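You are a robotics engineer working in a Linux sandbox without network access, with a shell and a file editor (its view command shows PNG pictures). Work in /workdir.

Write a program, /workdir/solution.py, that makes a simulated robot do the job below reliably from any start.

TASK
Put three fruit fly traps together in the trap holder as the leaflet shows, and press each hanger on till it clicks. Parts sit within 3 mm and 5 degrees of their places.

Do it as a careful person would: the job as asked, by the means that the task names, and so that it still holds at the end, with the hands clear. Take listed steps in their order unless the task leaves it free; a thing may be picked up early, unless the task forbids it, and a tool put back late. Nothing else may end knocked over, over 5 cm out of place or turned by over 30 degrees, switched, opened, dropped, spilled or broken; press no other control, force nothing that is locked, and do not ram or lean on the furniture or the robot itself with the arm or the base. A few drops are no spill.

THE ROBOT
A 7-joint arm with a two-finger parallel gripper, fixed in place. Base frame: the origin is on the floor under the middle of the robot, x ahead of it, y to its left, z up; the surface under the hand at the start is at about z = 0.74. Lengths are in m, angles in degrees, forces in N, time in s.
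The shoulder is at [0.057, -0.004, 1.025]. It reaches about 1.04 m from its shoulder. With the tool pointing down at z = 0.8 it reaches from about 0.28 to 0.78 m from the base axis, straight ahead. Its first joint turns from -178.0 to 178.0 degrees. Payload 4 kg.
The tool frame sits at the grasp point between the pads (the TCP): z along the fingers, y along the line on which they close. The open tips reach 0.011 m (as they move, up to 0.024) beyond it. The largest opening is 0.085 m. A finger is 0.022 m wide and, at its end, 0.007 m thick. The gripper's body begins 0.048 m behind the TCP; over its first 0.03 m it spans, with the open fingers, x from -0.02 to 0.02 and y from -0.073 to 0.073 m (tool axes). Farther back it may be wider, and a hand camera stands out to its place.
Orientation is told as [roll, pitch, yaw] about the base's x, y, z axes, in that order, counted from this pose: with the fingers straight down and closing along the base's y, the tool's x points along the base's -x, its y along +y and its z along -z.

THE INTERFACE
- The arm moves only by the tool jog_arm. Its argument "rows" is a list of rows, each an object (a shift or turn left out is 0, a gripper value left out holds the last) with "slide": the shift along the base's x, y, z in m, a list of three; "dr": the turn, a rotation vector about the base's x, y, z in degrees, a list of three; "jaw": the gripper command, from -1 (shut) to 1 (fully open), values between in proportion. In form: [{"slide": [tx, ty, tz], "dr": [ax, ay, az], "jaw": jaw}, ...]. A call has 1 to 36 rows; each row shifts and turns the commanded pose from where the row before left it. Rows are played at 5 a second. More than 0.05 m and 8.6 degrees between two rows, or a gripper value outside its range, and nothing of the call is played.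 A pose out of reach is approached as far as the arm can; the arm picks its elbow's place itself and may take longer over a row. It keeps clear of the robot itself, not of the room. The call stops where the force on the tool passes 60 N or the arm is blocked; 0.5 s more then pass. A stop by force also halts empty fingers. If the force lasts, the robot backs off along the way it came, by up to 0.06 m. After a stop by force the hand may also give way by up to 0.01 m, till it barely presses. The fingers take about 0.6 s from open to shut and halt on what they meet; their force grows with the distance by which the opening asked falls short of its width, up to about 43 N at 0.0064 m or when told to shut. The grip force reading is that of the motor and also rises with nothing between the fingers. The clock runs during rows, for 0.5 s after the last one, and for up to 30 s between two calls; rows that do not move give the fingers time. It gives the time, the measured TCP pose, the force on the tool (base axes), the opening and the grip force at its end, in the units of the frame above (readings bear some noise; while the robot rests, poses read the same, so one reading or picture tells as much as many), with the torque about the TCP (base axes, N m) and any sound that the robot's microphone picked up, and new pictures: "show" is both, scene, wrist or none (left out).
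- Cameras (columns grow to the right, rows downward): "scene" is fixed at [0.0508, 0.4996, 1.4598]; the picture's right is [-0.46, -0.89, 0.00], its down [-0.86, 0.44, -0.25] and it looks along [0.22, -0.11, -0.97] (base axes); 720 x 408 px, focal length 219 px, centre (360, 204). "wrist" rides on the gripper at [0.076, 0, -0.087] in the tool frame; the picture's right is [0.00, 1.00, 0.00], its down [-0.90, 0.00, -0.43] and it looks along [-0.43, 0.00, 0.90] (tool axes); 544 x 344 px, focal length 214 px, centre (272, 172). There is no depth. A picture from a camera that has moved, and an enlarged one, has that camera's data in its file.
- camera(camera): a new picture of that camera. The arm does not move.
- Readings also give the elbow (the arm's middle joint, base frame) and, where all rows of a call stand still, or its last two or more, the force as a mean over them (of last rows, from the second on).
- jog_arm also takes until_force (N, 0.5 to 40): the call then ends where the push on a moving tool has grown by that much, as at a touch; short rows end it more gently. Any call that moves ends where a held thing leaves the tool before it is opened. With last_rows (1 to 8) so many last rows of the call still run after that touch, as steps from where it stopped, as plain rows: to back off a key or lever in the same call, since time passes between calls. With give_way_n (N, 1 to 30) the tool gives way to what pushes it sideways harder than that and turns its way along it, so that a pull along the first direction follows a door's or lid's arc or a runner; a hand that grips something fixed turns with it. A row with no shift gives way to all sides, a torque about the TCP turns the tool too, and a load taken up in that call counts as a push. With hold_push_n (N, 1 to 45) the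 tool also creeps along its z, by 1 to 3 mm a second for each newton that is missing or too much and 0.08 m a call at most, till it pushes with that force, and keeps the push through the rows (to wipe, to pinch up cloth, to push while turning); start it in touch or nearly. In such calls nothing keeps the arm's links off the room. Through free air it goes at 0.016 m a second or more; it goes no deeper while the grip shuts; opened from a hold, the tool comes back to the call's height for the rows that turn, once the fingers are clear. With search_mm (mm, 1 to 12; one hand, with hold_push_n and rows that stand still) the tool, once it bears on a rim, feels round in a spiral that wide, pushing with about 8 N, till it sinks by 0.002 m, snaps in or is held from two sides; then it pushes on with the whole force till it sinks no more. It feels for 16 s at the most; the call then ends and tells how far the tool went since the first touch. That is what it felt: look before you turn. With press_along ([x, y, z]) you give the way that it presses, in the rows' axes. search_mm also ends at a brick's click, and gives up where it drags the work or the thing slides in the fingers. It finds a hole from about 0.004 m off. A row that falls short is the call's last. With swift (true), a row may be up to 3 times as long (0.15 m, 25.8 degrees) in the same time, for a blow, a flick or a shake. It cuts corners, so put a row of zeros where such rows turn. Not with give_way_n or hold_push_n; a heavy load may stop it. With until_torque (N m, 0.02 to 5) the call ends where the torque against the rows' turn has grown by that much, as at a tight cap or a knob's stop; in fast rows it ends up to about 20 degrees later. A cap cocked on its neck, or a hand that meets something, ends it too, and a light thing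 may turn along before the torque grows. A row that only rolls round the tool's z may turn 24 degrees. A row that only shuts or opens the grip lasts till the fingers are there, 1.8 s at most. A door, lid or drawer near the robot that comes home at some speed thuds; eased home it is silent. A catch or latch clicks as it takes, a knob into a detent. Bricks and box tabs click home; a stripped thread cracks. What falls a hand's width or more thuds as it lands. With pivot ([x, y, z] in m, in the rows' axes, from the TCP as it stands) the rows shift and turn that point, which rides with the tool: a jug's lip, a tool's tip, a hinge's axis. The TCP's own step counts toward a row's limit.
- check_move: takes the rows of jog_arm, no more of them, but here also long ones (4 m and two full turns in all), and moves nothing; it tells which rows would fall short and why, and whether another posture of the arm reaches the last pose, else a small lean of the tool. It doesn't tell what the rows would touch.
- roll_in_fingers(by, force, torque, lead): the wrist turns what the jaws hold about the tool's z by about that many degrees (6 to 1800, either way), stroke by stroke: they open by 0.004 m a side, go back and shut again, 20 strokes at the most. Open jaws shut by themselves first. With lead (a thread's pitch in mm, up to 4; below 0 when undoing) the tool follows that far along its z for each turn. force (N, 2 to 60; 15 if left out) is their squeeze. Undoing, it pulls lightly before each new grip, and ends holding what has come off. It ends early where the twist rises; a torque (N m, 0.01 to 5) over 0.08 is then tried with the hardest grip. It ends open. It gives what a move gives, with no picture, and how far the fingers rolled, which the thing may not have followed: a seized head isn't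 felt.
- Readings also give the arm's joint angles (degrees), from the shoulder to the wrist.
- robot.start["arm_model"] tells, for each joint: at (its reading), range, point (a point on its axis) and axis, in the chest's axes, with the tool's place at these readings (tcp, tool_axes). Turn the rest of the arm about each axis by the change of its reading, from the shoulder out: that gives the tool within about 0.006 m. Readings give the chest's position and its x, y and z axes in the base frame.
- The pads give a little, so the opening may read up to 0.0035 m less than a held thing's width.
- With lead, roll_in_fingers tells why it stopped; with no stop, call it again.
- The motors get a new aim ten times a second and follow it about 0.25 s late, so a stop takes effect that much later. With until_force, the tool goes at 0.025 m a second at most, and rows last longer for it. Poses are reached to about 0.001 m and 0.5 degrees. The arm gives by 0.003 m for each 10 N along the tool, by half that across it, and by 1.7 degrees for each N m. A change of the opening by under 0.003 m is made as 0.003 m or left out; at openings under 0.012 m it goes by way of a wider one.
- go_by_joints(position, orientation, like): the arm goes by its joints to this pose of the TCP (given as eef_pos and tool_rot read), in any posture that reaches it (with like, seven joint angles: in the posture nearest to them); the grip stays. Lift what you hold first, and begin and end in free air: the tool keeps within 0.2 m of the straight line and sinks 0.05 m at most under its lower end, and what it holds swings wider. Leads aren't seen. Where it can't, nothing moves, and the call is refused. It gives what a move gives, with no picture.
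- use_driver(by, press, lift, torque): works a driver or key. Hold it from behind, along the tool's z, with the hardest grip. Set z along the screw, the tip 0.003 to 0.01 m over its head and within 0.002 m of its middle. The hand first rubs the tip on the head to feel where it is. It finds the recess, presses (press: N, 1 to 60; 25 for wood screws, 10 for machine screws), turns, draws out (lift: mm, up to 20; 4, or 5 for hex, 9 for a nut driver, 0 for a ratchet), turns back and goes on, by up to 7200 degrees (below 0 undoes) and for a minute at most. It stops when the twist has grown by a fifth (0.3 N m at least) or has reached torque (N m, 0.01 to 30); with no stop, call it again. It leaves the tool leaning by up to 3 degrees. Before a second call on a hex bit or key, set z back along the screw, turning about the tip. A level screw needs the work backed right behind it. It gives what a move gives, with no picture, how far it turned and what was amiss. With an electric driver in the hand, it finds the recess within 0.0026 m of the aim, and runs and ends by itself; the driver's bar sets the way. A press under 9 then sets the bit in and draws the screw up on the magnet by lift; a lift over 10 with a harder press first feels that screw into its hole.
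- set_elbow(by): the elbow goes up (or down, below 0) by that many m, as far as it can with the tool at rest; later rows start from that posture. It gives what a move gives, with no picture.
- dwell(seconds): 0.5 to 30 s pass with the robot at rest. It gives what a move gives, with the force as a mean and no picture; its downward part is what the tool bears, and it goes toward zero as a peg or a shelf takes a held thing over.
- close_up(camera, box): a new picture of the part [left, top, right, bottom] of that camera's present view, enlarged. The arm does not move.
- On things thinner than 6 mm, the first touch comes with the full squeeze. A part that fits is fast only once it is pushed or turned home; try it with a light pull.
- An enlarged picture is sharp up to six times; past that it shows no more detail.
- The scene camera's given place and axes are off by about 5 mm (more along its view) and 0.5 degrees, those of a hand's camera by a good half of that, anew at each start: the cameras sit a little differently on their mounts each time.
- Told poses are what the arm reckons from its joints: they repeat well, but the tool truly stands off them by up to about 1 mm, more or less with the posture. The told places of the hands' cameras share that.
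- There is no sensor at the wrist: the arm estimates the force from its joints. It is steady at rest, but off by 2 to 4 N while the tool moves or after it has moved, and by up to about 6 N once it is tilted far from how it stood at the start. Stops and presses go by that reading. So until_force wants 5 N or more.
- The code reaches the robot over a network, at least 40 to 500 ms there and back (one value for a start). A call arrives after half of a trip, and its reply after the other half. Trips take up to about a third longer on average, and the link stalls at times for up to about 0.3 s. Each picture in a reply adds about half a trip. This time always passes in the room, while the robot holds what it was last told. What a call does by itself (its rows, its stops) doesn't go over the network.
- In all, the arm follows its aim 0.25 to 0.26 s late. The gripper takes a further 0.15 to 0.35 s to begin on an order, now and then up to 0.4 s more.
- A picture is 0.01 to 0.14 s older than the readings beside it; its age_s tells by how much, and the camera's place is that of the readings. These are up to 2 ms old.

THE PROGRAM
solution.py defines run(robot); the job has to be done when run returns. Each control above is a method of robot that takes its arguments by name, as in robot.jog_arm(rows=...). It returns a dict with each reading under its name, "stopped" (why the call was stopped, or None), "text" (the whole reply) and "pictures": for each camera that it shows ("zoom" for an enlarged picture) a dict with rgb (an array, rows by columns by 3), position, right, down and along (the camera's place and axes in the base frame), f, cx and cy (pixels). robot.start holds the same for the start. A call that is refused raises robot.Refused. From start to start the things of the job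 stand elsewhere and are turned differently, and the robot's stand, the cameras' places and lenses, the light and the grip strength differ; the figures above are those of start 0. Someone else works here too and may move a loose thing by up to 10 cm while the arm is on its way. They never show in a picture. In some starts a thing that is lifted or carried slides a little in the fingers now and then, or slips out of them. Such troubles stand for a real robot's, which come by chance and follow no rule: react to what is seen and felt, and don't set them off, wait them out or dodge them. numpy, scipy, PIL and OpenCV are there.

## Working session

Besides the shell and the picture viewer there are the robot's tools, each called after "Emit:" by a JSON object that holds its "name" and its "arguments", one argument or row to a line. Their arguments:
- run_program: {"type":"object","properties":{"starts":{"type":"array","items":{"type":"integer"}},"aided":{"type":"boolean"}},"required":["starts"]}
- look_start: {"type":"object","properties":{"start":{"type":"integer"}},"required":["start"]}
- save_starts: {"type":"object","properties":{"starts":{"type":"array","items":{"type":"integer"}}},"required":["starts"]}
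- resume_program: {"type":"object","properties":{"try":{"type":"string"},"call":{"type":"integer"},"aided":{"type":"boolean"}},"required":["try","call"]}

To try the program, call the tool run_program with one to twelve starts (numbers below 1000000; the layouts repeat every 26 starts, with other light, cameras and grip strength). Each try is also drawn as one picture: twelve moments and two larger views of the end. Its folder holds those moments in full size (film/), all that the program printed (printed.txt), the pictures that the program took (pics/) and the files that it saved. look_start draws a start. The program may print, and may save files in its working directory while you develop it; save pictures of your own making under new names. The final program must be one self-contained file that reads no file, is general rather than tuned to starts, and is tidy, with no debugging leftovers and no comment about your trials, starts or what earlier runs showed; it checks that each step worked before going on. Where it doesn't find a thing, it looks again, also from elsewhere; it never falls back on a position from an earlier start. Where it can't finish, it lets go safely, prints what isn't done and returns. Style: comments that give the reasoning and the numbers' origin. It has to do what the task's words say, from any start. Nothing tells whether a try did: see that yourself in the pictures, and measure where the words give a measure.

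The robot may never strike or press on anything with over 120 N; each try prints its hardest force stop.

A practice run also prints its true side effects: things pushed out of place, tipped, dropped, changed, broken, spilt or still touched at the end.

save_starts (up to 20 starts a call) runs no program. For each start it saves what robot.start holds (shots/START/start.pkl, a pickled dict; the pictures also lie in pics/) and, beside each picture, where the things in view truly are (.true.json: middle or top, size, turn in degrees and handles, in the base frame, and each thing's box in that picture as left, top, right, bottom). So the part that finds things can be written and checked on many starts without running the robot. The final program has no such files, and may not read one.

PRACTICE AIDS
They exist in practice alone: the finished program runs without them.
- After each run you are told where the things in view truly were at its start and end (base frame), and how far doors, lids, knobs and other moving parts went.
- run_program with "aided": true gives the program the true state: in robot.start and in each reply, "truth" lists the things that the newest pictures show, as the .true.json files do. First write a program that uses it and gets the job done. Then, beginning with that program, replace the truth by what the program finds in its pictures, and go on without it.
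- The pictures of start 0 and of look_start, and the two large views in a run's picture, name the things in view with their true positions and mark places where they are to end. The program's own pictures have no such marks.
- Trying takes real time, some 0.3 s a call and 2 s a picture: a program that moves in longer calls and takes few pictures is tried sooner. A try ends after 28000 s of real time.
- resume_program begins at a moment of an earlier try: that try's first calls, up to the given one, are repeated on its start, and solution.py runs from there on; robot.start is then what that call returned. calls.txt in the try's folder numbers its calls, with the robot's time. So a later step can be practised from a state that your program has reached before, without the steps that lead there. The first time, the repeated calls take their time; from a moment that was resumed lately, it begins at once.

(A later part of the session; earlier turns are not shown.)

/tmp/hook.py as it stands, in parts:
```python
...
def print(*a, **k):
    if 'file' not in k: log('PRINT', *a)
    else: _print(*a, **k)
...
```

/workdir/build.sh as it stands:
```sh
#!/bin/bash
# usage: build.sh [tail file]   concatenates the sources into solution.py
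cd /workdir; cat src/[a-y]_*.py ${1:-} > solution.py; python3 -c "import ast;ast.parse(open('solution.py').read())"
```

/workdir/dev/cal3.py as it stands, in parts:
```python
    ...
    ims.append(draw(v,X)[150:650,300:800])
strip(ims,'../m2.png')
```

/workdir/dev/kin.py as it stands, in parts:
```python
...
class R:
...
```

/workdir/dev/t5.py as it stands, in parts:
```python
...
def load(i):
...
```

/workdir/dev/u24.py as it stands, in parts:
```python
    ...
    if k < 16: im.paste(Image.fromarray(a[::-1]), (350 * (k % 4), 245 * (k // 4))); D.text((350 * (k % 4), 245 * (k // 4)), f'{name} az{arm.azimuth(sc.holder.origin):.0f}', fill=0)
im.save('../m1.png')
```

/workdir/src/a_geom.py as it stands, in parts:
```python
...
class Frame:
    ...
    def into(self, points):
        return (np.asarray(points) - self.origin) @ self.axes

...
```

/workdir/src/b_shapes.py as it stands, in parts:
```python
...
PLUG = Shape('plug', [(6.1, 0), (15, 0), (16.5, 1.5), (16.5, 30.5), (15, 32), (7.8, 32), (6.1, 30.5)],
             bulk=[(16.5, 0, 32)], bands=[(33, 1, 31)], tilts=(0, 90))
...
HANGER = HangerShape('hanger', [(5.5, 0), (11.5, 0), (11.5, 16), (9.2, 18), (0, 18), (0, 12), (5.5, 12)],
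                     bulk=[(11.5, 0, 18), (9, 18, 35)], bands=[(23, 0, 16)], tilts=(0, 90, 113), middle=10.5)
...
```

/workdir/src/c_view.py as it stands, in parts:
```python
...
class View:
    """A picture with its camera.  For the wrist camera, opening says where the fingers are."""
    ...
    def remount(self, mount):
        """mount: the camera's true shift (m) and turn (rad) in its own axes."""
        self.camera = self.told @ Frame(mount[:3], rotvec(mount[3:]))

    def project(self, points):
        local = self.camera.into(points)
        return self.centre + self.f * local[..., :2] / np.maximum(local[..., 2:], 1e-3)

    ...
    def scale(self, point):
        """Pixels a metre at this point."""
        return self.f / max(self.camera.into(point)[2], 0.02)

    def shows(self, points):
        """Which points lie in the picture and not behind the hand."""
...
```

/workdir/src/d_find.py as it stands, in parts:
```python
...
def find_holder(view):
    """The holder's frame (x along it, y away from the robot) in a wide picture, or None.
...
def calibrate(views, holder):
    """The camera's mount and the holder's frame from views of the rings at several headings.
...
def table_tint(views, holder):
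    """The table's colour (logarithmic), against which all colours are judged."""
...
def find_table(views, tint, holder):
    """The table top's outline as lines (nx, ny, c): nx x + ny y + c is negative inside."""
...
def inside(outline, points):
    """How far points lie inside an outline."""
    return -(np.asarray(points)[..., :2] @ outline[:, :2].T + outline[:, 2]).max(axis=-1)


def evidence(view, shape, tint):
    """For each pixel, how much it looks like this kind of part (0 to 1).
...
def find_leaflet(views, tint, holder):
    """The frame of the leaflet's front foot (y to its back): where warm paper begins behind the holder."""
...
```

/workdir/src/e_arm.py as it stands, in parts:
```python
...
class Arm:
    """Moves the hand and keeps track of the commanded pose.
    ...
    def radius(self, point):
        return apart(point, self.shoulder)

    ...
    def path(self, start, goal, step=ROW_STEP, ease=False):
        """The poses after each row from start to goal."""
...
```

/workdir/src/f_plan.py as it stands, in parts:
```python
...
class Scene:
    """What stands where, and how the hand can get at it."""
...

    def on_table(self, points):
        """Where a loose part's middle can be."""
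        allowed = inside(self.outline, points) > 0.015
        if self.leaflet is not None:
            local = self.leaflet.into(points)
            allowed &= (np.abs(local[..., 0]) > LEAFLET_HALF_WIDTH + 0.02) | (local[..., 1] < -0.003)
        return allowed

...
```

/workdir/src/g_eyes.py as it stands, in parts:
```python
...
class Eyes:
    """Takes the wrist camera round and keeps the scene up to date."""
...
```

```bash
cd /workdir && ./build.sh && mkdir -p old/v7 && cp src/*.py solution.py old/v7/ && md5sum solution.py
```

```text
5b4bd87c2557ec5a5a2154082f078f93  solution.py
```

Emit:
{"name": "run_program", "arguments": {
  "starts": [25,228,229,208,209,210,211,212,213,214,215,216],
  "aided": false
}}

```text
start 25: the program ran to its end; ended at 2170 s after 832 calls; force stops 0; side effects: none; picture: runs/035_start25/film.png
truly, at the start (base frame, m): trap bowl middle [0.264, 0.668, 0.804], turned -12.0 degrees; lure cage middle [0.296, 0.459, 0.751], turned -1.0 degrees; lure plug middle [0.201, 0.501, 0.756], turned -149.0 degrees; trap dome middle [0.632, 0.078, 0.779], turned 0.0 degrees; trap bowl middle [0.107, 0.584, 0.804], turned -23.0 degrees; lure cage middle [0.413, 0.642, 0.751], turned -24.0 degrees; lure plug middle [0.271, 0.311, 0.756], turned 116.0 degrees; trap dome middle [0.621, 0.438, 0.779], turned 130.0 degrees; trap bowl middle [0.424, 0.357, 0.804], turned -69.0 degrees; lure cage middle [0.227, 0.399, 0.751], turned -71.0 degrees; lure plug middle [0.371, 0.259, 0.756], turned 36.0 degrees; trap dome middle [0.498, 0.139, 0.779], turned -75.0 degrees; trap hanger middle [0.824, 0.293, 0.751], turned -124.0 degrees; trap hanger middle [0.202, 0.3, 0.751], turned 131.0 degrees; trap hanger middle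 [0.438, 0.221, 0.751], turned -29.0 degrees
truly, at the end (base frame, m): trap bowl middle [0.54, 0.363, 0.816], turned -57.0 degrees; lure cage middle [0.452, 0.455, 0.809], turned -15.0 degrees; lure plug middle [0.452, 0.455, 0.818], turned -164.0 degrees; trap dome middle [0.365, 0.541, 0.83], turned 59.0 degrees; trap bowl middle [0.365, 0.541, 0.816], turned -53.0 degrees; lure cage middle [0.539, 0.364, 0.809], turned -145.0 degrees; lure plug middle [0.54, 0.364, 0.818], turned 100.0 degrees; trap dome middle [0.539, 0.364, 0.83], turned 71.0 degrees; trap bowl middle [0.453, 0.455, 0.816], turned -69.0 degrees; lure cage middle [0.365, 0.541, 0.809], turned -88.0 degrees; lure plug middle [0.366, 0.541, 0.818], turned 63.0 degrees; trap dome middle [0.452, 0.455, 0.83], turned -46.0 degrees; trap hanger middle [0.453, 0.455, 0.887], turned 135.0 degrees; trap hanger middle [0.202, 0.3, 0.751], turned 131.0 degrees; trap hanger middle [0.365, 0.541, 0.887], turned 136.0 degrees
Looking again, since no further hanger was found.
Leaving a step undone, since no further hanger was found.
Trap 3 is not done: it lacks its hanger.

start 228: the program ran to its end; ended at 908 s after 440 calls; force stops 0; side effects: none; picture: runs/035_start228/film.png
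truly, at the start (base frame, m): trap bowl middle [0.534, 0.231, 0.804], turned 81.0 degrees; lure cage middle [0.421, 0.065, 0.751], turned -90.0 degrees; lure plug middle [0.365, -0.115, 0.756], turned 91.0 degrees; trap dome middle [0.538, -0.345, 0.779], turned 115.0 degrees; trap bowl middle [0.502, 0.383, 0.804], turned 150.0 degrees; lure cage middle [0.357, -0.176, 0.751], turned 81.0 degrees; lure plug middle [0.396, -0.014, 0.756], turned -62.0 degrees; trap dome middle [0.35, -0.362, 0.779], turned -155.0 degrees; trap bowl middle [0.344, 0.293, 0.804], turned -6.0 degrees; lure cage middle [0.47, -0.014, 0.751], turned 71.0 degrees; lure plug middle [0.66, 0.052, 0.756], turned 122.0 degrees; trap dome middle [0.425, -0.517, 0.779], turned -179.0 degrees; trap hanger middle [0.638, -0.119, 0.751], turned -57.0 degrees; trap hanger middle [0.637, -0.262, 0.751], turned -16.0 degrees; trap hanger middle [0.658, -0.011, 0.751], turned -9.0 degrees; leaflet middle [0.804, 0.013, 0.873], turned -92.0 degrees
truly, at the end (base frame, m): trap bowl middle [0.541, -0.049, 0.816], turned 51.0 degrees; lure cage middle [0.541, 0.076, 0.809], turned -90.0 degrees; lure plug middle [0.541, 0.075, 0.818], turned 120.0 degrees; trap dome middle [0.541, -0.048, 0.83], turned 145.0 degrees; trap bowl middle [0.541, 0.076, 0.816], turned 105.0 degrees; lure cage middle [0.54, -0.173, 0.809], turned 96.0 degrees; lure plug middle [0.541, -0.048, 0.818], turned -62.0 degrees; trap dome middle [0.541, -0.173, 0.83], turned -125.0 degrees; trap bowl middle [0.541, -0.174, 0.816], turned -81.0 degrees; lure cage middle [0.541, -0.048, 0.809], turned 71.0 degrees; lure plug middle [0.541, -0.173, 0.818], turned 63.0 degrees; trap dome middle [0.541, 0.076, 0.83], turned -104.0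 degrees; trap hanger middle [0.541, 0.076, 0.887], turned -90.0 degrees; trap hanger middle [0.541, -0.174, 0.887], turned 90.0 degrees; trap hanger middle [0.541, -0.049, 0.887], turned -90.0 degrees; leaflet middle [0.804, 0.013, 0.873], turned -92.0 degrees
All three traps are together, and each hanger has clicked.

start 229: the program ran to its end; ended at 815 s after 406 calls; force stops 0; side effects: none; picture: runs/035_start229/film.png
truly, at the start (base frame, m): trap bowl middle [0.445, 0.505, 0.804], turned 43.0 degrees; lure cage middle [0.372, 0.556, 0.751], turned 128.0 degrees; lure plug middle [0.377, 0.639, 0.756], turned 86.0 degrees; trap dome middle [0.694, 0.119, 0.779], turned -75.0 degrees; trap bowl middle [0.148, 0.634, 0.804], turned -177.0 degrees; lure cage middle [0.354, 0.304, 0.751], turned -162.0 degrees; lure plug middle [0.564, 0.147, 0.756], turned -154.0 degrees; trap dome middle [0.442, 0.15, 0.779], turned 31.0 degrees; trap bowl middle [0.189, 0.473, 0.804], turned -32.0 degrees; lure cage middle [0.595, 0.427, 0.751], turned 15.0 degrees; lure plug middle [0.254, 0.381, 0.756], turned -103.0 degrees; trap dome middle [0.506, 0.027, 0.779], turned 144.0 degrees; trap hanger middle [0.271, 0.294, 0.751], turned 148.0 degrees; trap hanger middle [0.793, 0.38, 0.751], turned -39.0 degrees; trap hanger middle [0.652, 0.03, 0.751], turned 169.0 degrees
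truly, at the end (base frame, m): trap bowl middle [0.399, 0.435, 0.816], turned 43.0 degrees; lure cage middle [0.488, 0.346, 0.809], turned 24.0 degrees; lure plug middle [0.575, 0.259, 0.818], turned 47.0 degrees; trap dome middle [0.398, 0.434, 0.83], turned -30.0 degrees; trap bowl middle [0.488, 0.346, 0.816], turned 152.0 degrees; lure cage middle [0.399, 0.435, 0.809], turned -148.0 degrees; lure plug middle [0.487, 0.346, 0.818], turned -135.0 degrees; trap dome middle [0.488, 0.345, 0.83], turned 46.0 degrees; trap bowl middle [0.575, 0.258, 0.816], turned -77.0 degrees; lure cage middle [0.575, 0.258, 0.809], turned -45.0 degrees; lure plug middle [0.399, 0.434, 0.818], turned -103.0 degrees; trap dome middle [0.574, 0.258, 0.83], turned 159.0 degrees; trap hanger middle [0.488, 0.346, 0.887], turned -46.0 degrees; trap hanger middle [0.575, 0.258, 0.887], turned 136.0 degrees; trap hanger middle [0.399, 0.435, 0.887], turned -44.0 degrees
All three traps are together, and each hanger has clicked.

start 208: the program ran to its end; ended at 1389 s after 668 calls; force stops 0; side effects: none; picture: runs/035_start208/film.png
truly, at the start (base frame, m): trap bowl middle [0.271, 0.705, 0.804], turned 143.0 degrees; lure cage middle [0.509, 0.57, 0.751], turned 173.0 degrees; lure plug middle [0.156, 0.415, 0.756], turned -20.0 degrees; trap dome middle [0.581, 0.483, 0.779], turned 172.0 degrees; trap bowl middle [-0.035, 0.727, 0.804], turned 52.0 degrees; lure cage middle [0.294, 0.352, 0.751], turned 175.0 degrees; lure plug middle [0.399, 0.692, 0.756], turned -20.0 degrees; trap dome middle [0.657, 0.021, 0.779], turned 99.0 degrees; trap bowl middle [0.073, 0.618, 0.804], turned -150.0 degrees; lure cage middle [0.159, 0.539, 0.751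], turned 103.0 degrees; lure plug middle [0.411, 0.343, 0.756], turned -92.0 degrees; trap dome middle [0.646, 0.272, 0.779], turned -178.0 degrees; trap hanger middle [0.55, 0.134, 0.751], turned -97.0 degrees; trap hanger middle [0.223, 0.395, 0.751], turned 77.0 degrees; trap hanger middle [0.69, 0.181, 0.751], turned -16.0 degrees
truly, at the end (base frame, m): trap bowl middle [0.417, 0.487, 0.816], turned 132.0 degrees; lure cage middle [0.504, 0.398, 0.809], turned 98.0 degrees; lure plug middle [0.33, 0.577, 0.818], turned -18.0 degrees; trap dome middle [0.581, 0.483, 0.779], turned 172.0 degrees; trap bowl middle [0.505, 0.398, 0.816], turned -8.0 degrees; lure cage middle [0.33, 0.577, 0.809], turned -170.0 degrees; lure plug middle [0.409, 0.76, 0.756], turned 94.0 degrees; trap dome middle [0.417, 0.487, 0.83], turned 144.0 degrees; trap bowl middle [0.33, 0.578, 0.816], turned -165.0 degrees; lure cage middle [0.417, 0.488, 0.809], turned 74.0 degrees; lure plug middle [0.418, 0.488, 0.818], turned -78.0 degrees; trap dome middle [0.33, 0.577, 0.83], turned -149.0 degrees; trap hanger middle [0.33, 0.578, 0.887], turned 136.0 degrees; trap hanger middle [0.417, 0.487, 0.887], turned -45.0 degrees; trap hanger middle [0.69, 0.181, 0.751], turned -16.0 degrees
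Looking again, since a free move ended early: stopped in row 9: the held thing left the tool; the commanded pose is now the measured one.
Looking again, since no further plug was found.
Leaving a step undone, since no further plug was found.
Trap 3 is not done: it lacks its plug, dome, hanger.

start 209: the program ran to its end; ended at 875 s after 414 calls; force stops 0; side effects: none; picture: runs/035_start209/film.png
truly, at the start (base frame, m): trap bowl middle [0.301, 0.789, 0.804], turned 61.0 degrees; lure cage middle [0.378, 0.202, 0.751], turned 149.0 degrees; lure plug middle [0.291, 0.424, 0.756], turned -44.0 degrees; trap dome middle [0.699, 0.285, 0.779], turned -76.0 degrees; trap bowl middle [0.313, 0.573, 0.804], turned 175.0 degrees; lure cage middle [0.32, 0.245, 0.751], turned -135.0 degrees; lure plug middle [0.304, 0.356, 0.756], turned 15.0 degrees; trap dome middle [0.752, 0.024, 0.779], turned -14.0 degrees; trap bowl middle [0.127, 0.497, 0.804], turned -111.0 degrees; lure cage middle [0.604, 0.456, 0.751], turned -93.0 degrees; lure plug middle [0.489, 0.131, 0.756], turned -127.0 degrees; trap dome middle [0.603, 0.065, 0.779], turned 52.0 degrees; trap hanger middle [0.494, 0.277, 0.751], turned -28.0 degrees; trap hanger middle [0.544, 0.204, 0.751], turned -153.0 degrees; trap hanger middle [0.37, 0.305, 0.751], turned -153.0 degrees
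truly, at the end (base frame, m): trap bowl middle [0.577, 0.329, 0.816], turned 17.0 degrees; lure cage middle [0.4, 0.507, 0.809], turned 180.0 degrees; lure plug middle [0.49, 0.418, 0.818], turned -59.0 degrees; trap dome middle [0.577, 0.329, 0.83], turned -136.0 degrees; trap bowl middle [0.4, 0.507, 0.816], turned 175.0 degrees; lure cage middle [0.489, 0.417, 0.809], turned -135.0 degrees; lure plug middle [0.579, 0.329, 0.818], turned 0.0 degrees; trap dome middle [0.49, 0.417, 0.83], turned 31.0 degrees; trap bowl middle [0.489, 0.417, 0.816], turned -140.0 degrees; lure cage middle [0.578, 0.328, 0.809], turned -168.0 degrees; lure plug middle [0.401, 0.507, 0.818], turned -83.0 degrees; trap dome middle [0.4, 0.506, 0.83], turned 97.0 degrees; trap hanger middle [0.577, 0.329, 0.887], turned 134.0 degrees; trap hanger middle [0.4, 0.507, 0.887], turned 135.0 degrees; trap hanger middle [0.489, 0.417, 0.887], turned -46.0 degrees
All three traps are together, and each hanger has clicked.

start 210: the program ran to its end; ended at 913 s after 442 calls; force stops 0; side effects: none; picture: runs/035_start210/film.png
truly, at the start (base frame, m): trap bowl middle [0.374, 0.764, 0.804], turned -139.0 degrees; lure cage middle [0.483, 0.27, 0.751], turned 123.0 degrees; lure plug middle [0.309, 0.622, 0.756], turned -81.0 degrees; trap dome middle [0.699, 0.288, 0.779], turned 160.0 degrees; trap bowl middle [0.218, 0.799, 0.804], turned 56.0 degrees; lure cage middle [0.381, 0.328, 0.751], turned 168.0 degrees; lure plug middle [0.443, 0.116, 0.756], turned 53.0 degrees; trap dome middle [0.82, 0.18, 0.779], turned 61.0 degrees; trap bowl middle [0.112, 0.456, 0.804], turned 1.0 degrees; lure cage middle [0.471, 0.557, 0.751], turned -54.0 degrees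; lure plug middle [0.424, 0.207, 0.756], turned -33.0 degrees; trap dome middle [0.569, 0.137, 0.779], turned 173.0 degrees; trap hanger middle [0.603, 0.328, 0.751], turned 14.0 degrees; trap hanger middle [0.292, 0.284, 0.751], turned -29.0 degrees; trap hanger middle [0.579, 0.44, 0.751], turned 126.0 degrees
truly, at the end (base frame, m): trap bowl middle [0.54, 0.366, 0.816], turned -169.0 degrees; lure cage middle [0.54, 0.366, 0.809], turned 123.0 degrees; lure plug middle [0.54, 0.366, 0.818], turned -112.0 degrees; trap dome middle [0.451, 0.454, 0.83], turned -170.0 degrees; trap bowl middle [0.452, 0.454, 0.816], turned 26.0 degrees; lure cage middle [0.451, 0.455, 0.809], turned 168.0 degrees; lure plug middle [0.362, 0.543, 0.818], turned 100.0 degrees; trap dome middle [0.54, 0.366, 0.83], turned 76.0 degrees; trap bowl middle [0.363, 0.542, 0.816], turned -28.0 degrees; lure cage middle [0.363, 0.543, 0.809], turned -52.0 degrees; lure plug middle [0.451, 0.455, 0.818], turned -19.0 degrees; trap dome middle [0.363, 0.543, 0.83], turned -141.0 degrees; trap hanger middle [0.363, 0.542, 0.887], turned -45.0 degrees; trap hanger middle [0.452, 0.454, 0.887], turned 136.0 degrees; trap hanger middle [0.54, 0.366, 0.887], turned -46.0 degrees
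Looking again, since a free move ended early: stopped in row 20: the held thing left the tool; the commanded pose is now the measured one.
All three traps are together, and each hanger has clicked.

start 211: the program ran to its end; ended at 1079 s after 486 calls; force stops 0; side effects: none; picture: runs/035_start211/film.png
truly, at the start (base frame, m): trap bowl middle [0.063, 0.651, 0.804], turned -174.0 degrees; lure cage middle [0.382, 0.451, 0.751], turned 144.0 degrees; lure plug middle [0.269, 0.544, 0.756], turned 58.0 degrees; trap dome middle [0.495, 0.317, 0.779], turned -32.0 degrees; trap bowl middle [0.219, 0.838, 0.804], turned -140.0 degrees; lure cage middle [0.361, 0.282, 0.751], turned 79.0 degrees; lure plug middle [0.227, 0.482, 0.756], turned -108.0 degrees; trap dome middle [0.699, 0.314, 0.779], turned 89.0 degrees; trap bowl middle [0.312, 0.736, 0.804], turned -40.0 degrees; lure cage middle [0.249, 0.395, 0.751], turned 148.0 degrees; lure plug middle [0.107, 0.534, 0.756], turned 162.0 degrees; trap dome middle [0.58, 0.147, 0.779], turned -135.0 degrees; trap hanger middle [0.535, 0.536, 0.751], turned 174.0 degrees; trap hanger middle [0.439, 0.407, 0.751], turned -30.0 degrees; trap hanger middle [0.611, 0.404, 0.751], turned 167.0 degrees
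truly, at the end (base frame, m): trap bowl middle [0.363, 0.611, 0.816], turned 155.0 degrees; lure cage middle [0.542, 0.434, 0.809], turned 146.0 degrees; lure plug middle [0.542, 0.434, 0.818], turned 28.0 degrees; trap dome middle [0.453, 0.524, 0.83], turned -17.0 degrees; trap bowl middle [0.541, 0.434, 0.816], turned 176.0 degrees; lure cage middle [0.363, 0.611, 0.809], turned 93.0 degrees; lure plug middle [0.363, 0.612, 0.818], turned -110.0 degrees; trap dome middle [0.363, 0.612, 0.83], turned 133.0 degrees; trap bowl middle [0.453, 0.524, 0.816], turned -55.0 degrees; lure cage middle [0.453, 0.524, 0.809], turned 132.0 degrees; lure plug middle [0.453, 0.524, 0.818], turned 131.0 degrees; trap dome middle [0.542, 0.434, 0.83], turned -103.0 degrees; trap hanger middle [0.453, 0.524, 0.887], turned -45.0 degrees; trap hanger middle [0.541, 0.434, 0.887], turned 135.0 degrees; trap hanger middle [0.363, 0.611, 0.887], turned -46.0 degrees
Looking again, since the jaws did not close on the hanger as they should.
All three traps are together, and each hanger has clicked.

start 212: the program ran to its end; ended at 870 s after 421 calls; force stops 0; side effects: none; picture: runs/035_start212/film.png
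truly, at the start (base frame, m): trap bowl middle [0.321, 0.785, 0.804], turned 133.0 degrees; lure cage middle [0.16, 0.338, 0.751], turned -130.0 degrees; lure plug middle [0.413, 0.272, 0.756], turned -24.0 degrees; trap dome middle [0.677, 0.258, 0.779], turned -31.0 degrees; trap bowl middle [0.287, 0.613, 0.804], turned -40.0 degrees; lure cage middle [0.286, 0.417, 0.751], turned -53.0 degrees; lure plug middle [0.366, 0.174, 0.756], turned 33.0 degrees; trap dome middle [0.689, 0.059, 0.779], turned 143.0 degrees; trap bowl middle [0.188, 0.515, 0.804], turned 34.0 degrees; lure cage middle [0.535, 0.413, 0.751], turned 26.0 degrees; lure plug middle [0.214, 0.37, 0.756], turned -48.0 degrees; trap dome middle [0.499, 0.048, 0.779], turned 15.0 degrees; trap hanger middle [0.596, 0.334, 0.751], turned -51.0 degrees; trap hanger middle [0.31, 0.2, 0.751], turned -123.0 degrees; trap hanger middle [0.394, 0.344, 0.751], turned -140.0 degrees
truly, at the end (base frame, m): trap bowl middle [0.539, 0.294, 0.816], turned 89.0 degrees; lure cage middle [0.365, 0.472, 0.809], turned -145.0 degrees; lure plug middle [0.54, 0.294, 0.818], turned -22.0 degrees; trap dome middle [0.539, 0.294, 0.83], turned -105.0 degrees; trap bowl middle [0.452, 0.383, 0.816], turned -70.0 degrees; lure cage middle [0.452, 0.382, 0.809], turned -68.0 degrees; lure plug middle [0.453, 0.383, 0.818], turned 49.0 degrees; trap dome middle [0.365, 0.472, 0.83], turned -157.0 degrees; trap bowl middle [0.365, 0.472, 0.816], turned 18.0 degrees; lure cage middle [0.539, 0.294, 0.809], turned -63.0 degrees; lure plug middle [0.366, 0.472, 0.818], turned -49.0 degrees; trap dome middle [0.453, 0.383, 0.83], turned 45.0 degrees; trap hanger middle [0.365, 0.472, 0.887], turned -45.0 degrees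; trap hanger middle [0.539, 0.294, 0.887], turned 135.0 degrees; trap hanger middle [0.452, 0.383, 0.887], turned 135.0 degrees; leaflet middle [0.695, 0.504, 0.873], turned -40.0 degrees
All three traps are together, and each hanger has clicked.

start 213: the program ran to its end; ended at 867 s after 431 calls; force stops 0; side effects: none; picture: runs/035_start213/film.png
truly, at the start (base frame, m): trap bowl middle [0.185, 0.713, 0.804], turned 159.0 degrees; lure cage middle [0.225, 0.575, 0.751], turned 172.0 degrees; lure plug middle [0.104, 0.643, 0.756], turned 57.0 degrees; trap dome middle [0.651, 0.232, 0.779], turned 91.0 degrees; trap bowl middle [0.124, 0.428, 0.804], turned 16.0 degrees; lure cage middle [0.359, 0.159, 0.751], turned -16.0 degrees; lure plug middle [0.244, 0.347, 0.756], turned 75.0 degrees; trap dome middle [0.764, 0.119, 0.779], turned -172.0 degrees; trap bowl middle [0.409, 0.552, 0.804], turned -155.0 degrees; lure cage middle [0.6, 0.378, 0.751], turned -103.0 degrees; lure plug middle [0.375, 0.322, 0.756], turned -30.0 degrees; trap dome middle [0.509, 0.158, 0.779], turned 29.0 degrees; trap hanger middle [0.293, 0.408, 0.751], turned -146.0 degrees; trap hanger middle [0.44, 0.272, 0.751], turned -16.0 degrees; trap hanger middle [0.435, 0.062, 0.751], turned 88.0 degrees
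truly, at the end (base frame, m): trap bowl middle [0.505, 0.329, 0.816], turned 114.0 degrees; lure cage middle [0.418, 0.419, 0.809], turned 141.0 degrees; lure plug middle [0.418, 0.418, 0.818], turned 29.0 degrees; trap dome middle [0.419, 0.418, 0.83], turned 138.0 degrees; trap bowl middle [0.328, 0.507, 0.816], turned 1.0 degrees; lure cage middle [0.328, 0.508, 0.809], turned 15.0 degrees; lure plug middle [0.328, 0.508, 0.818], turned 75.0 degrees; trap dome middle [0.505, 0.329, 0.83], turned -142.0 degrees; trap bowl middle [0.418, 0.418, 0.816], turned -156.0 degrees; lure cage middle [0.505, 0.329, 0.809], turned 167.0 degrees; lure plug middle [0.505, 0.33, 0.818], turned -31.0 degrees; trap dome middle [0.328, 0.508, 0.83], turned 74.0 degrees; trap hanger middle [0.418, 0.418, 0.887], turned -45.0 degrees; trap hanger middle [0.505, 0.329, 0.887], turned 135.0 degrees; trap hanger middle [0.328, 0.507, 0.887], turned -45.0 degrees
Looking again, since the jaws did not close on the dome as they should.
All three traps are together, and each hanger has clicked.

start 214: the program ran to its end; ended at 860 s after 418 calls; force stops 0; side effects: none; picture: runs/035_start214/film.png
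truly, at the start (base frame, m): trap bowl middle [0.51, 0.328, 0.804], turned -124.0 degrees; lure cage middle [0.309, 0.126, 0.751], turned -131.0 degrees; lure plug middle [0.425, 0.142, 0.756], turned 161.0 degrees; trap dome middle [0.551, -0.215, 0.779], turned 173.0 degrees; trap bowl middle [0.514, 0.547, 0.804], turned -31.0 degrees; lure cage middle [0.458, 0.442, 0.751], turned 164.0 degrees; lure plug middle [0.465, 0.016, 0.756], turned -4.0 degrees; trap dome middle [0.475, -0.335, 0.779], turned 152.0 degrees; trap bowl middle [0.64, 0.105, 0.804], turned 55.0 degrees; lure cage middle [0.32, 0.004, 0.751], turned -10.0 degrees; lure plug middle [0.388, -0.074, 0.756], turned 178.0 degrees; trap dome middle [0.431, -0.219, 0.779], turned -87.0 degrees; trap hanger middle [0.644, -0.081, 0.751], turned -145.0 degrees; trap hanger middle [0.301, -0.234, 0.751], turned -146.0 degrees; trap hanger middle [0.392, -0.133, 0.751], turned -172.0 degrees
truly, at the end (base frame, m): trap bowl middle [0.541, 0.176, 0.816], turned -139.0 degrees; lure cage middle [0.542, 0.051, 0.809], turned -147.0 degrees; lure plug middle [0.541, 0.177, 0.818], turned 161.0 degrees; trap dome middle [0.542, 0.177, 0.83], turned -142.0 degrees; trap bowl middle [0.542, -0.074, 0.816], turned -90.0 degrees; lure cage middle [0.541, 0.177, 0.809], turned 134.0 degrees; lure plug middle [0.543, -0.073, 0.818], turned -19.0 degrees; trap dome middle [0.541, 0.052, 0.83], turned -163.0 degrees; trap bowl middle [0.541, 0.051, 0.816], turned 55.0 degrees; lure cage middle [0.542, -0.073, 0.809], turned -24.0 degrees; lure plug middle [0.542, 0.052, 0.818], turned -167.0 degrees; trap dome middle [0.542, -0.073, 0.83], turned -72.0 degrees; trap hanger middle [0.541, 0.051, 0.887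], turned 90.0 degrees; trap hanger middle [0.541, 0.176, 0.887], turned 90.0 degrees; trap hanger middle [0.542, -0.074, 0.887], turned 90.0 degrees; leaflet middle [0.821, -0.008, 0.873], turned -88.0 degrees
All three traps are together, and each hanger has clicked.

start 215: the program ran to its end; ended at 802 s after 378 calls; force stops 0; side effects: none; picture: runs/035_start215/film.png
truly, at the start (base frame, m): trap bowl middle [0.284, 0.673, 0.804], turned -66.0 degrees; lure cage middle [0.405, 0.527, 0.751], turned 130.0 degrees; lure plug middle [0.423, 0.103, 0.756], turned 149.0 degrees; trap dome middle [0.62, 0.276, 0.779], turned 67.0 degrees; trap bowl middle [0.062, 0.714, 0.804], turned -91.0 degrees; lure cage middle [0.223, 0.358, 0.751], turned 62.0 degrees; lure plug middle [0.427, 0.23, 0.756], turned -119.0 degrees; trap dome middle [0.578, 0.123, 0.779], turned 53.0 degrees; trap bowl middle [0.175, 0.533, 0.804], turned -158.0 degrees; lure cage middle [0.36, 0.591, 0.751], turned 87.0 degrees; lure plug middle [0.123, 0.433, 0.756], turned -80.0 degrees; trap dome middle [0.692, -0.011, 0.779], turned -25.0 degrees; trap hanger middle [0.478, 0.486, 0.751], turned 169.0 degrees; trap hanger middle [0.33, 0.175, 0.751], turned -48.0 degrees; trap hanger middle [0.271, 0.221, 0.751], turned -40.0 degrees
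truly, at the end (base frame, m): trap bowl middle [0.418, 0.417, 0.816], turned -82.0 degrees; lure cage middle [0.506, 0.328, 0.809], turned 40.0 degrees; lure plug middle [0.418, 0.417, 0.818], turned -177.0 degrees; trap dome middle [0.507, 0.328, 0.83], turned 86.0 degrees; trap bowl middle [0.506, 0.328, 0.816], turned -151.0 degrees; lure cage middle [0.329, 0.507, 0.809], turned 63.0 degrees; lure plug middle [0.507, 0.328, 0.818], turned -104.0 degrees; trap dome middle [0.418, 0.418, 0.83], turned 98.0 degrees; trap bowl middle [0.329, 0.506, 0.816], turned 172.0 degrees; lure cage middle [0.417, 0.417, 0.809], turned 160.0 degrees; lure plug middle [0.33, 0.507, 0.818], turned -90.0 degrees; trap dome middle [0.329, 0.506, 0.83], turned 34.0 degrees; trap hanger middle [0.329, 0.506, 0.887], turned 135.0 degrees; trap hanger middle [0.418, 0.417, 0.887], turned 136.0 degrees; trap hanger middle [0.506, 0.328, 0.887], turned 135.0 degrees; leaflet middle [0.662, 0.531, 0.873], turned -51.0 degrees
All three traps are together, and each hanger has clicked.

start 216: the program ran to its end; ended at 1045 s after 464 calls; force stops 0; side effects: none; picture: runs/035_start216/film.png
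truly, at the start (base frame, m): trap bowl middle [0.277, 0.777, 0.804], turned -156.0 degrees; lure cage middle [0.147, 0.402, 0.751], turned 140.0 degrees; lure plug middle [0.214, 0.38, 0.756], turned 132.0 degrees; trap dome middle [0.591, 0.345, 0.779], turned -41.0 degrees; trap bowl middle [-0.056, 0.713, 0.804], turned -26.0 degrees; lure cage middle [0.345, 0.281, 0.751], turned 139.0 degrees; lure plug middle [0.205, 0.662, 0.756], turned 107.0 degrees; trap dome middle [0.573, 0.046, 0.779], turned 99.0 degrees; trap bowl middle [0.032, 0.591, 0.804], turned 52.0 degrees; lure cage middle [0.374, 0.172, 0.751], turned 125.0 degrees; lure plug middle [0.158, 0.569, 0.756], turned -81.0 degrees; trap dome middle [0.519, 0.191, 0.779], turned 163.0 degrees; trap hanger middle [0.474, 0.454, 0.751], turned -153.0 degrees; trap hanger middle [0.488, 0.486, 0.751], turned -82.0 degrees; trap hanger middle [0.194, 0.458, 0.751], turned 10.0 degrees
truly, at the end (base frame, m): trap bowl middle [0.47, 0.365, 0.816], turned 174.0 degrees; lure cage middle [0.471, 0.365, 0.809], turned 95.0 degrees; lure plug middle [0.293, 0.543, 0.818], turned 135.0 degrees; trap dome middle [0.47, 0.365, 0.83], turned 49.0 degrees; trap bowl middle [0.381, 0.454, 0.816], turned -71.0 degrees; lure cage middle [0.382, 0.454, 0.809], turned 155.0 degrees; lure plug middle [0.471, 0.365, 0.818], turned 60.0 degrees; trap dome middle [0.381, 0.454, 0.83], turned 144.0 degrees; trap bowl middle [0.293, 0.542, 0.816], turned 22.0 degrees; lure cage middle [0.293, 0.542, 0.809], turned 171.0 degrees; lure plug middle [0.381, 0.454, 0.818], turned -111.0 degrees; trap dome middle [0.293, 0.543, 0.83], turned -151.0 degrees; trap hanger middle [0.293, 0.542, 0.887], turned -44.0 degrees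; trap hanger middle [0.47, 0.365, 0.887], turned 135.0 degrees; trap hanger middle [0.381, 0.454, 0.887], turned 136.0 degrees; leaflet middle [0.62, 0.604, 0.873], turned -56.0 degrees
Looking again, since the hanger is no longer where it was.
All three traps are together, and each hanger has clicked.
```

```bash
cd /workdir && ls runs/035_start25/pics | head -40 && ls runs/035_start25/pics | wc -l && ls runs/035_start208/pics | wc -l && cat runs/035_start25/pics/$(ls runs/035_start25/pics | grep json | head -1) && cat src/c_view.py
```

```text
000_scene.json
000_scene.png
000_wrist.json
000_wrist.png
003_wrist.json
003_wrist.png
007_wrist.json
007_wrist.png
010_wrist.json
010_wrist.png
014_wrist.json
014_wrist.png
017_wrist.json
017_wrist.png
021_wrist.json
021_wrist.png
025_zoom.json
025_zoom.png
028_zoom.json
028_zoom.png
033_zoom.json
033_zoom.png
038_zoom.json
038_zoom.png
042_zoom.json
042_zoom.png
046_zoom.json
046_zoom.png
050_zoom.json
050_zoom.png
054_zoom.json
054_zoom.png
058_zoom.json
058_zoom.png
062_zoom.json
062_zoom.png
066_wrist.json
066_wrist.png
069_wrist.json
069_wrist.png
466
356
{"position": [0.3993, 0.4996, 1.2998], "right": [-0.5231, 0.8523, 0.0], "down": [0.834, 0.5118, -0.2062], "along": [-0.1757, -0.1078, -0.9785], "f": 238.8, "cx": 360.0, "cy": 204.0, "age_s": 0.105}
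# ---------------------------------------------------------------- pictures

# The wrist camera on the tool, as told; its true mount is calibrated at each start.
CAMERA = Frame(np.array([0.0763, 0.0, -0.0867]), turn('y', -25.5) @ turn('z', 90))
WRIST_SIZE = np.array([544, 344])


class View:
    """A picture with its camera.  For the wrist camera, opening says where the fingers are."""

    def __init__(self, picture, opening=None, mount=None):
        self.rgb = np.asarray(picture['rgb'], np.uint8)
        self.size = np.array(self.rgb.shape[1::-1])
        self.f = picture['f']
        self.centre = np.array([picture['cx'], picture['cy']]) - 0.5    # pixel centres are whole numbers
        u, _, vt = np.linalg.svd(np.array([picture['right'], picture['down'], picture['along']]).T)
        self.told = Frame(np.array(picture['position'], float), u @ vt)
        self.tool = self.told @ CAMERA.inverse()
        self.opening = opening
        self.remount(np.zeros(6) if mount is None else mount)
        # On a logarithmic scale an edge is as strong in shade as in light.
        self.log = cv2.GaussianBlur(np.log(self.rgb.astype(np.float32) + 12), (0, 0), 0.8)
        self._tensors = {}

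    def remount(self, mount):
        """mount: the camera's true shift (m) and turn (rad) in its own axes."""
        self.camera = self.told @ Frame(mount[:3], rotvec(mount[3:]))

    def project(self, points):
        local = self.camera.into(points)
        return self.centre + self.f * local[..., :2] / np.maximum(local[..., 2:], 1e-3)

    def on_level(self, pixel, z):
        """Where a pixel's ray meets the height z."""
        ray = self.camera.axes @ np.r_[(np.asarray(pixel) - self.centre) / self.f, 1]
        return self.camera.origin + ray * (z - self.camera.origin[2]) / min(ray[2], -1e-3)

    def scale(self, point):
        """Pixels a metre at this point."""
        return self.f / max(self.camera.into(point)[2], 0.02)

    def shows(self, points):
        """Which points lie in the picture and not behind the hand."""
        pixels = self.project(points)
        seen = ((pixels > 2) & (pixels < self.size - 3)).all(axis=-1) & (self.camera.into(points)[..., 2] > 0.02)
        if self.opening is not None:
            eye = self.tool.into(self.camera.origin)
            rays = self.tool.into(points) - eye
            rays[np.abs(rays) < 1e-9] = 1e-9
            for low, high in hand_boxes(self.opening)[:BOXES_IN_VIEW]:
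                a, b = (low - 0.5 * MM - eye) / rays, (high + 0.5 * MM - eye) / rays
                enter, leave = np.minimum(a, b).max(axis=-1), np.maximum(a, b).min(axis=-1)
                seen &= ~((enter < leave) & (enter < 1) & (leave > 0))
        return seen

    def hand_mask(self):
        mask = np.zeros(self.size[::-1], np.uint8)
        if self.opening is not None:
            for low, high in hand_boxes(self.opening)[:BOXES_IN_VIEW]:
                self.paint(mask, self.tool.out(list(itertools.product(*zip(low - MM, high + MM)))))
        return mask > 0

    def paint(self, mask, points):
        """Fills the outline of a convex body."""
        pixels = np.clip(self.project(points), -5000, 5000)
        cv2.fillConvexPoly(mask, cv2.convexHull(np.round(pixels * 16).astype(np.int32)), 1, shift=4)

    def silhouette(self, shape, frame):
        mask = np.zeros(self.size[::-1], np.uint8)
        for piece in shape.convex_pieces():
            self.paint(mask, frame.out(piece))
        return mask > 0

    @staticmethod
    def sample(image, pixels):
        """Reads an image at an array of pixels with two leading dimensions."""
        return cv2.remap(image, pixels.astype(np.float32), None, cv2.INTER_LINEAR,
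                         borderMode=cv2.BORDER_REPLICATE)

    def tensor(self, blur):
        """The colour gradient's (xx, xy, yy) products, spread over blur pixels."""
        blur = max(0.5, round(blur * 2) / 2)
        if blur not in self._tensors:
            gx, gy = (cv2.Sobel(self.log, cv2.CV_32F, *d, ksize=1) for d in ((1, 0), (0, 1)))
            products = np.dstack([(gx * gx).sum(2), (gx * gy).sum(2), (gy * gy).sum(2)])
            self._tensors[blur] = cv2.GaussianBlur(products, (0, 0), blur) * max(1.0, blur)
        return self._tensors[blur]

    def edges_of(self, shape, frame, spacing=1.5 * MM):
        """The edges of a part that this picture shows: points (own frame), normals (picture)."""
        points, tangents = shape.edges(frame.into(self.camera.origin), spacing)
        seen = self.shows(frame.out(points))
        points, tangents = points[seen], tangents[seen]
        along = unit(self.project(frame.out(points + 0.1 * MM * tangents)) - self.project(frame.out(points)))
        return points, along[:, ::-1] * [1, -1]

    def match(self, pixels, normals, reach):
        """The offset along each normal of the nearest clear edge, and its strength (0 for none)."""
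        steps = np.arange(-reach - 1, reach + 1.01, 0.5)
        lines = pixels[:, None] + steps[None, :, None] * normals[:, None]
        sideways = (normals[:, ::-1] * [1, -1])[:, None]
        values = sum(self.sample(self.log, lines + k * sideways) for k in (-1.5, 0, 1.5)) / 3
        slope = np.linalg.norm(values[:, 2:] - values[:, :-2], axis=2)
        before, here, after, steps = slope[:, :-2], slope[:, 1:-1], slope[:, 2:], steps[2:-2]
        peak = (here > before) & (here >= after) & (here > 0.02)        # grain stays under 0.02
        merit = peak * here / (here + 0.05) * np.exp(-2 * (steps / reach) ** 2)
        best = np.arange(len(pixels)), merit.argmax(axis=1)
        a, b, c = before[best], here[best], after[best]
        offset = steps[best[1]] + 0.25 * (a - c) / np.minimum(a - 2 * b + c, -1e-6)
        return np.where(peak[best], offset, 0), peak[best] * b / (b + 0.03)


def scan(view, shape, frame, shifts, tolerance):
    """How well a part's edges lie on the picture's edges (0 to 1), for each shift of the part."""
    points, normals = view.edges_of(shape, frame, max(shape.radius / 10, 3 * tolerance))
    if len(points) < 20:
        return np.zeros(len(shifts))
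    pixels = view.project(frame.out(points)[None] + shifts[:, None])
    xx, xy, yy = np.moveaxis(view.sample(view.tensor(tolerance * view.scale(frame.origin)), pixels), 2, 0)
    nx, ny = normals.T
    across = np.maximum(xx * nx * nx + 2 * xy * nx * ny + yy * ny * ny, 0)
    excess = np.maximum(np.sqrt(across) - np.sqrt(np.maximum(xx + yy - across, 0)), 0)
    return (excess / (excess + 0.06)).mean(axis=1)


def search(views, shape, frames, shifts, step):
    """Each frame at the best of the shifts (step apart), the best frames first."""
    scores = np.array([sum(scan(view, shape, frame, shifts, 0.5 * step) for view in views) for frame in frames])
    return [frames[i].shifted(shifts[scores[i].argmax()]) for i in np.argsort(-scores.max(axis=1))]


def refine(views, shape, frame, basis, freedom, reaches=(2.5, 1.8, 1.2, 1.0, 0.8, 0.8)):
    """Fits a part to the edges; returns its frame and the share of its edges that were found.

    freedom: how far it may shift along (mm) and turn about (degrees) the columns of basis;
    reaches: how far off an edge may be in each round, in mm.
    """
    sigma = np.r_[np.array(freedom[:3]) * MM, np.radians(freedom[3:])]
    pivot = frame.out(shape.middle)

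    def moved(x):
        return frame.turned(rotvec(basis @ (x * sigma)[3:]), pivot).shifted(basis @ (x * sigma)[:3])

    def observe(view, x, reach):
        """For each edge point: offset, strength, pixels a mm, and how the offset changes with x."""
        points, normals = view.edges_of(shape, moved(x))
        if not len(points):
            return np.zeros((0, 9))
        pixels, scale = view.project(moved(x).out(points)), view.scale(pivot) * MM
        slopes = [((view.project(moved(x + 0.01 * e).out(points)) - pixels) * normals).sum(1) * 100 for e in np.eye(6)]
        return np.column_stack([*view.match(pixels, normals, max(1.5, reach * scale)), [scale] * len(points), *slopes])

    x, found = np.zeros(6), 0.0
    for reach in reaches:
        table = np.concatenate([observe(view, x, reach) for view in views])
        if len(table) < 20:
            return frame, 0.0
        (offset, strength, scale), slopes = table[:, :3].T, table[:, 3:]
        spread = np.maximum(0.5, 0.3 * reach * scale)
        change = np.zeros(6)
        for _ in range(4):
            # Neighbouring points share their errors, so ten count as one against the prior.
            weight = 0.1 * strength / (spread ** 2 + (offset - slopes @ change) ** 2)
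            change = np.linalg.solve(slopes.T @ (weight[:, None] * slopes) + np.eye(6),
                                     slopes.T @ (weight * offset) - x)
        x = x + change
        found = float(np.mean((strength > 0) & (np.abs(offset - slopes @ change) < np.maximum(0.7, 0.4 * scale))))
    return moved(x), found
```

View /workdir/runs/035_start25/film.png

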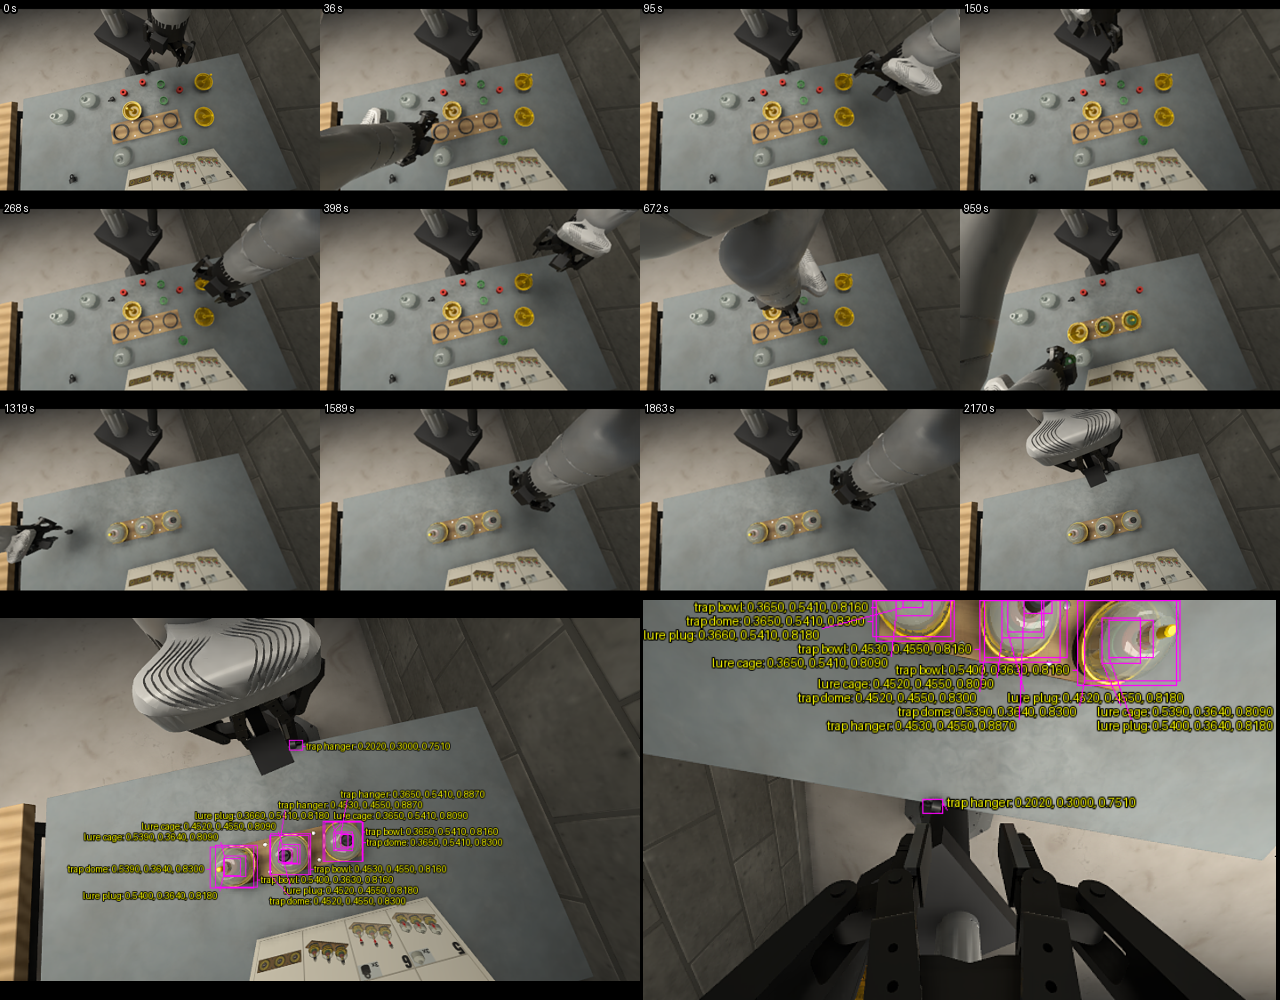

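View /workdir/runs/035_start208/film.png

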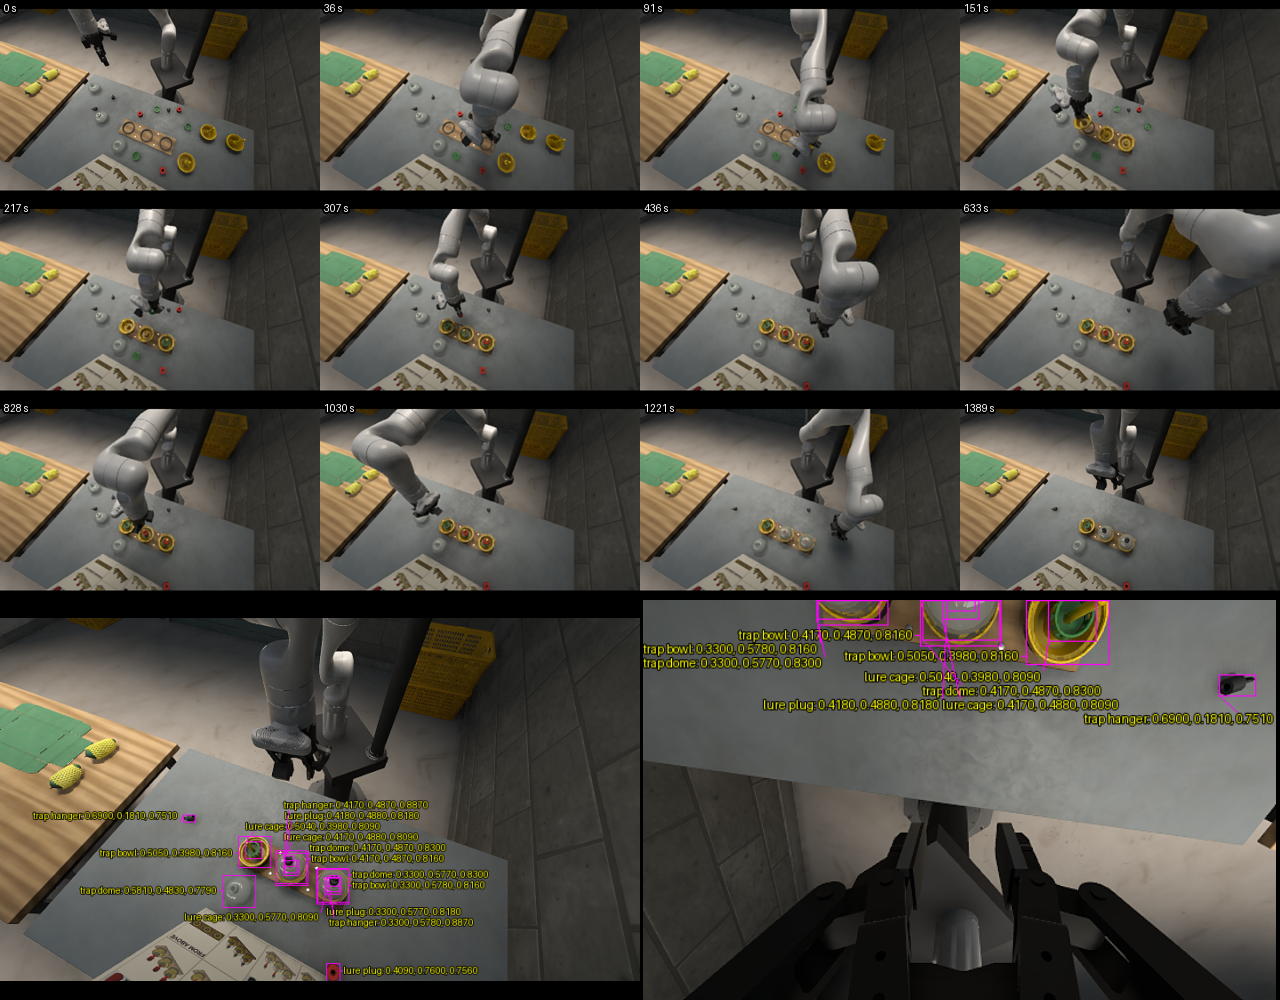

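```bash
cd /workdir/dev && export OMP_NUM_THREADS=1 && cat > rp.py <<'E'
"""replay on saved pictures of an unaided run"""
from kin import *
import json
from PIL import Image
def pic(run, name):
    d = json.load(open(f'/workdir/runs/{run}/pics/{name}.json')); d['rgb'] = np.array(Image.open(f'/workdir/runs/{run}/pics/{name}.png').convert('RGB'))
    return {k: np.array(v) if isinstance(v, list) else v for k, v in d.items()}
def names(run): return sorted(os.path.basename(f)[:-5] for f in glob.glob(f'/workdir/runs/{run}/pics/*.json'))
def setup(run):
    N = names(run)[2:]; wide = [View(pic(run, n), .085) for n in N[:6]]; close = [View(pic(run, n), .085) for n in N[6:10]]
    guess = find_holder(View(pic(run, '000_scene'))); mount, holder, found = calibrate(close, guess)
    for v in wide: v.remount(mount)
    tint = table_tint(wide, holder); r = R(); arm = Arm(r); e = Eyes(r, arm); e.mount, e.tint = mount, tint
    e.scene = Scene(arm, holder, find_leaflet(wide, tint, holder), find_table(wide, tint, holder))
    return e, wide, N
S.refine = refine
E
cat > u25.py <<'E'
from rp import *
for run, shape, p in (('035_start25', HANGER, [.202, .3, .751]), ('035_start208', PLUG, [.409, .76, .756])):
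    e, wide, N = setup(run); sc = e.scene; p = np.array(p)
    print(run, 'holder', sc.holder.into(p) * 100, 'inside', inside(sc.outline, p) * 100, 'leaflet', sc.leaflet.into(p) * 100, 'on_table', sc.on_table(p), 'r', e.arm.radius(p))
    tiles = []
    for n in N:
        v = View(pic(run, n), .085, e.mount)
        if v.shows(p[None])[0] and (shape is HANGER or int(n[:3]) > 240) and len(tiles) < 24:
            x, y = v.project(p).astype(int); h = int(.06 * v.scale(p))
            ev = np.repeat((evidence(v, shape, e.tint) * 255).astype(np.uint8)[..., None], 3, 2)
            t = [Image.fromarray(a).crop((x - h, y - h, x + h, y + h)).resize((160, 160), Image.BICUBIC) for a in (np.clip(v.rgb * 1.5, 0, 255).astype(np.uint8), ev)]; tiles.append((n, t))
    im = Image.new('RGB', (1280, 960))
    for k, (n, t) in enumerate(tiles):
        for i in (0, 1): im.paste(t[i], (320 * (k % 4) + 160 * i, 160 * (k // 4)))
    print([n for n, _ in tiles]); im.save('../m1.png' if shape is HANGER else '../m2.png')
E
python u25.py
```

```text
035_start25 holder [ -6.8  -28.43   1.1 ] inside 0.566744099965194 leaflet [  2.2  -45.43   1.1 ] on_table False r 0.337145617917711
['003_wrist', '007_wrist', '010_wrist', '014_wrist', '069_wrist', '073_wrist', '076_wrist', '081_wrist', '085_wrist', '090_zoom', '129_zoom', '144_zoom', '152_wrist', '156_wrist', '159_wrist', '162_wrist', '236_wrist', '239_wrist', '242_wrist', '256_zoom', '373_zoom', '446_zoom', '456_zoom', '464_zoom']
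035_start208 holder [-19.83  18.67   1.6 ] inside 11.61146240293055 leaflet [-17.83  -0.45   1.6 ] on_table True r 0.8415243905206284
['242_zoom', '245_zoom', '251_zoom', '262_zoom', '267_zoom', '280_zoom', '289_zoom', '301_wrist', '314_zoom', '334_zoom', '343_zoom', '347_zoom', '360_wrist', '367_wrist', '379_zoom', '387_zoom', '396_zoom', '400_zoom', '413_wrist', '420_wrist', '432_zoom', '440_zoom', '450_zoom', '454_zoom']
```

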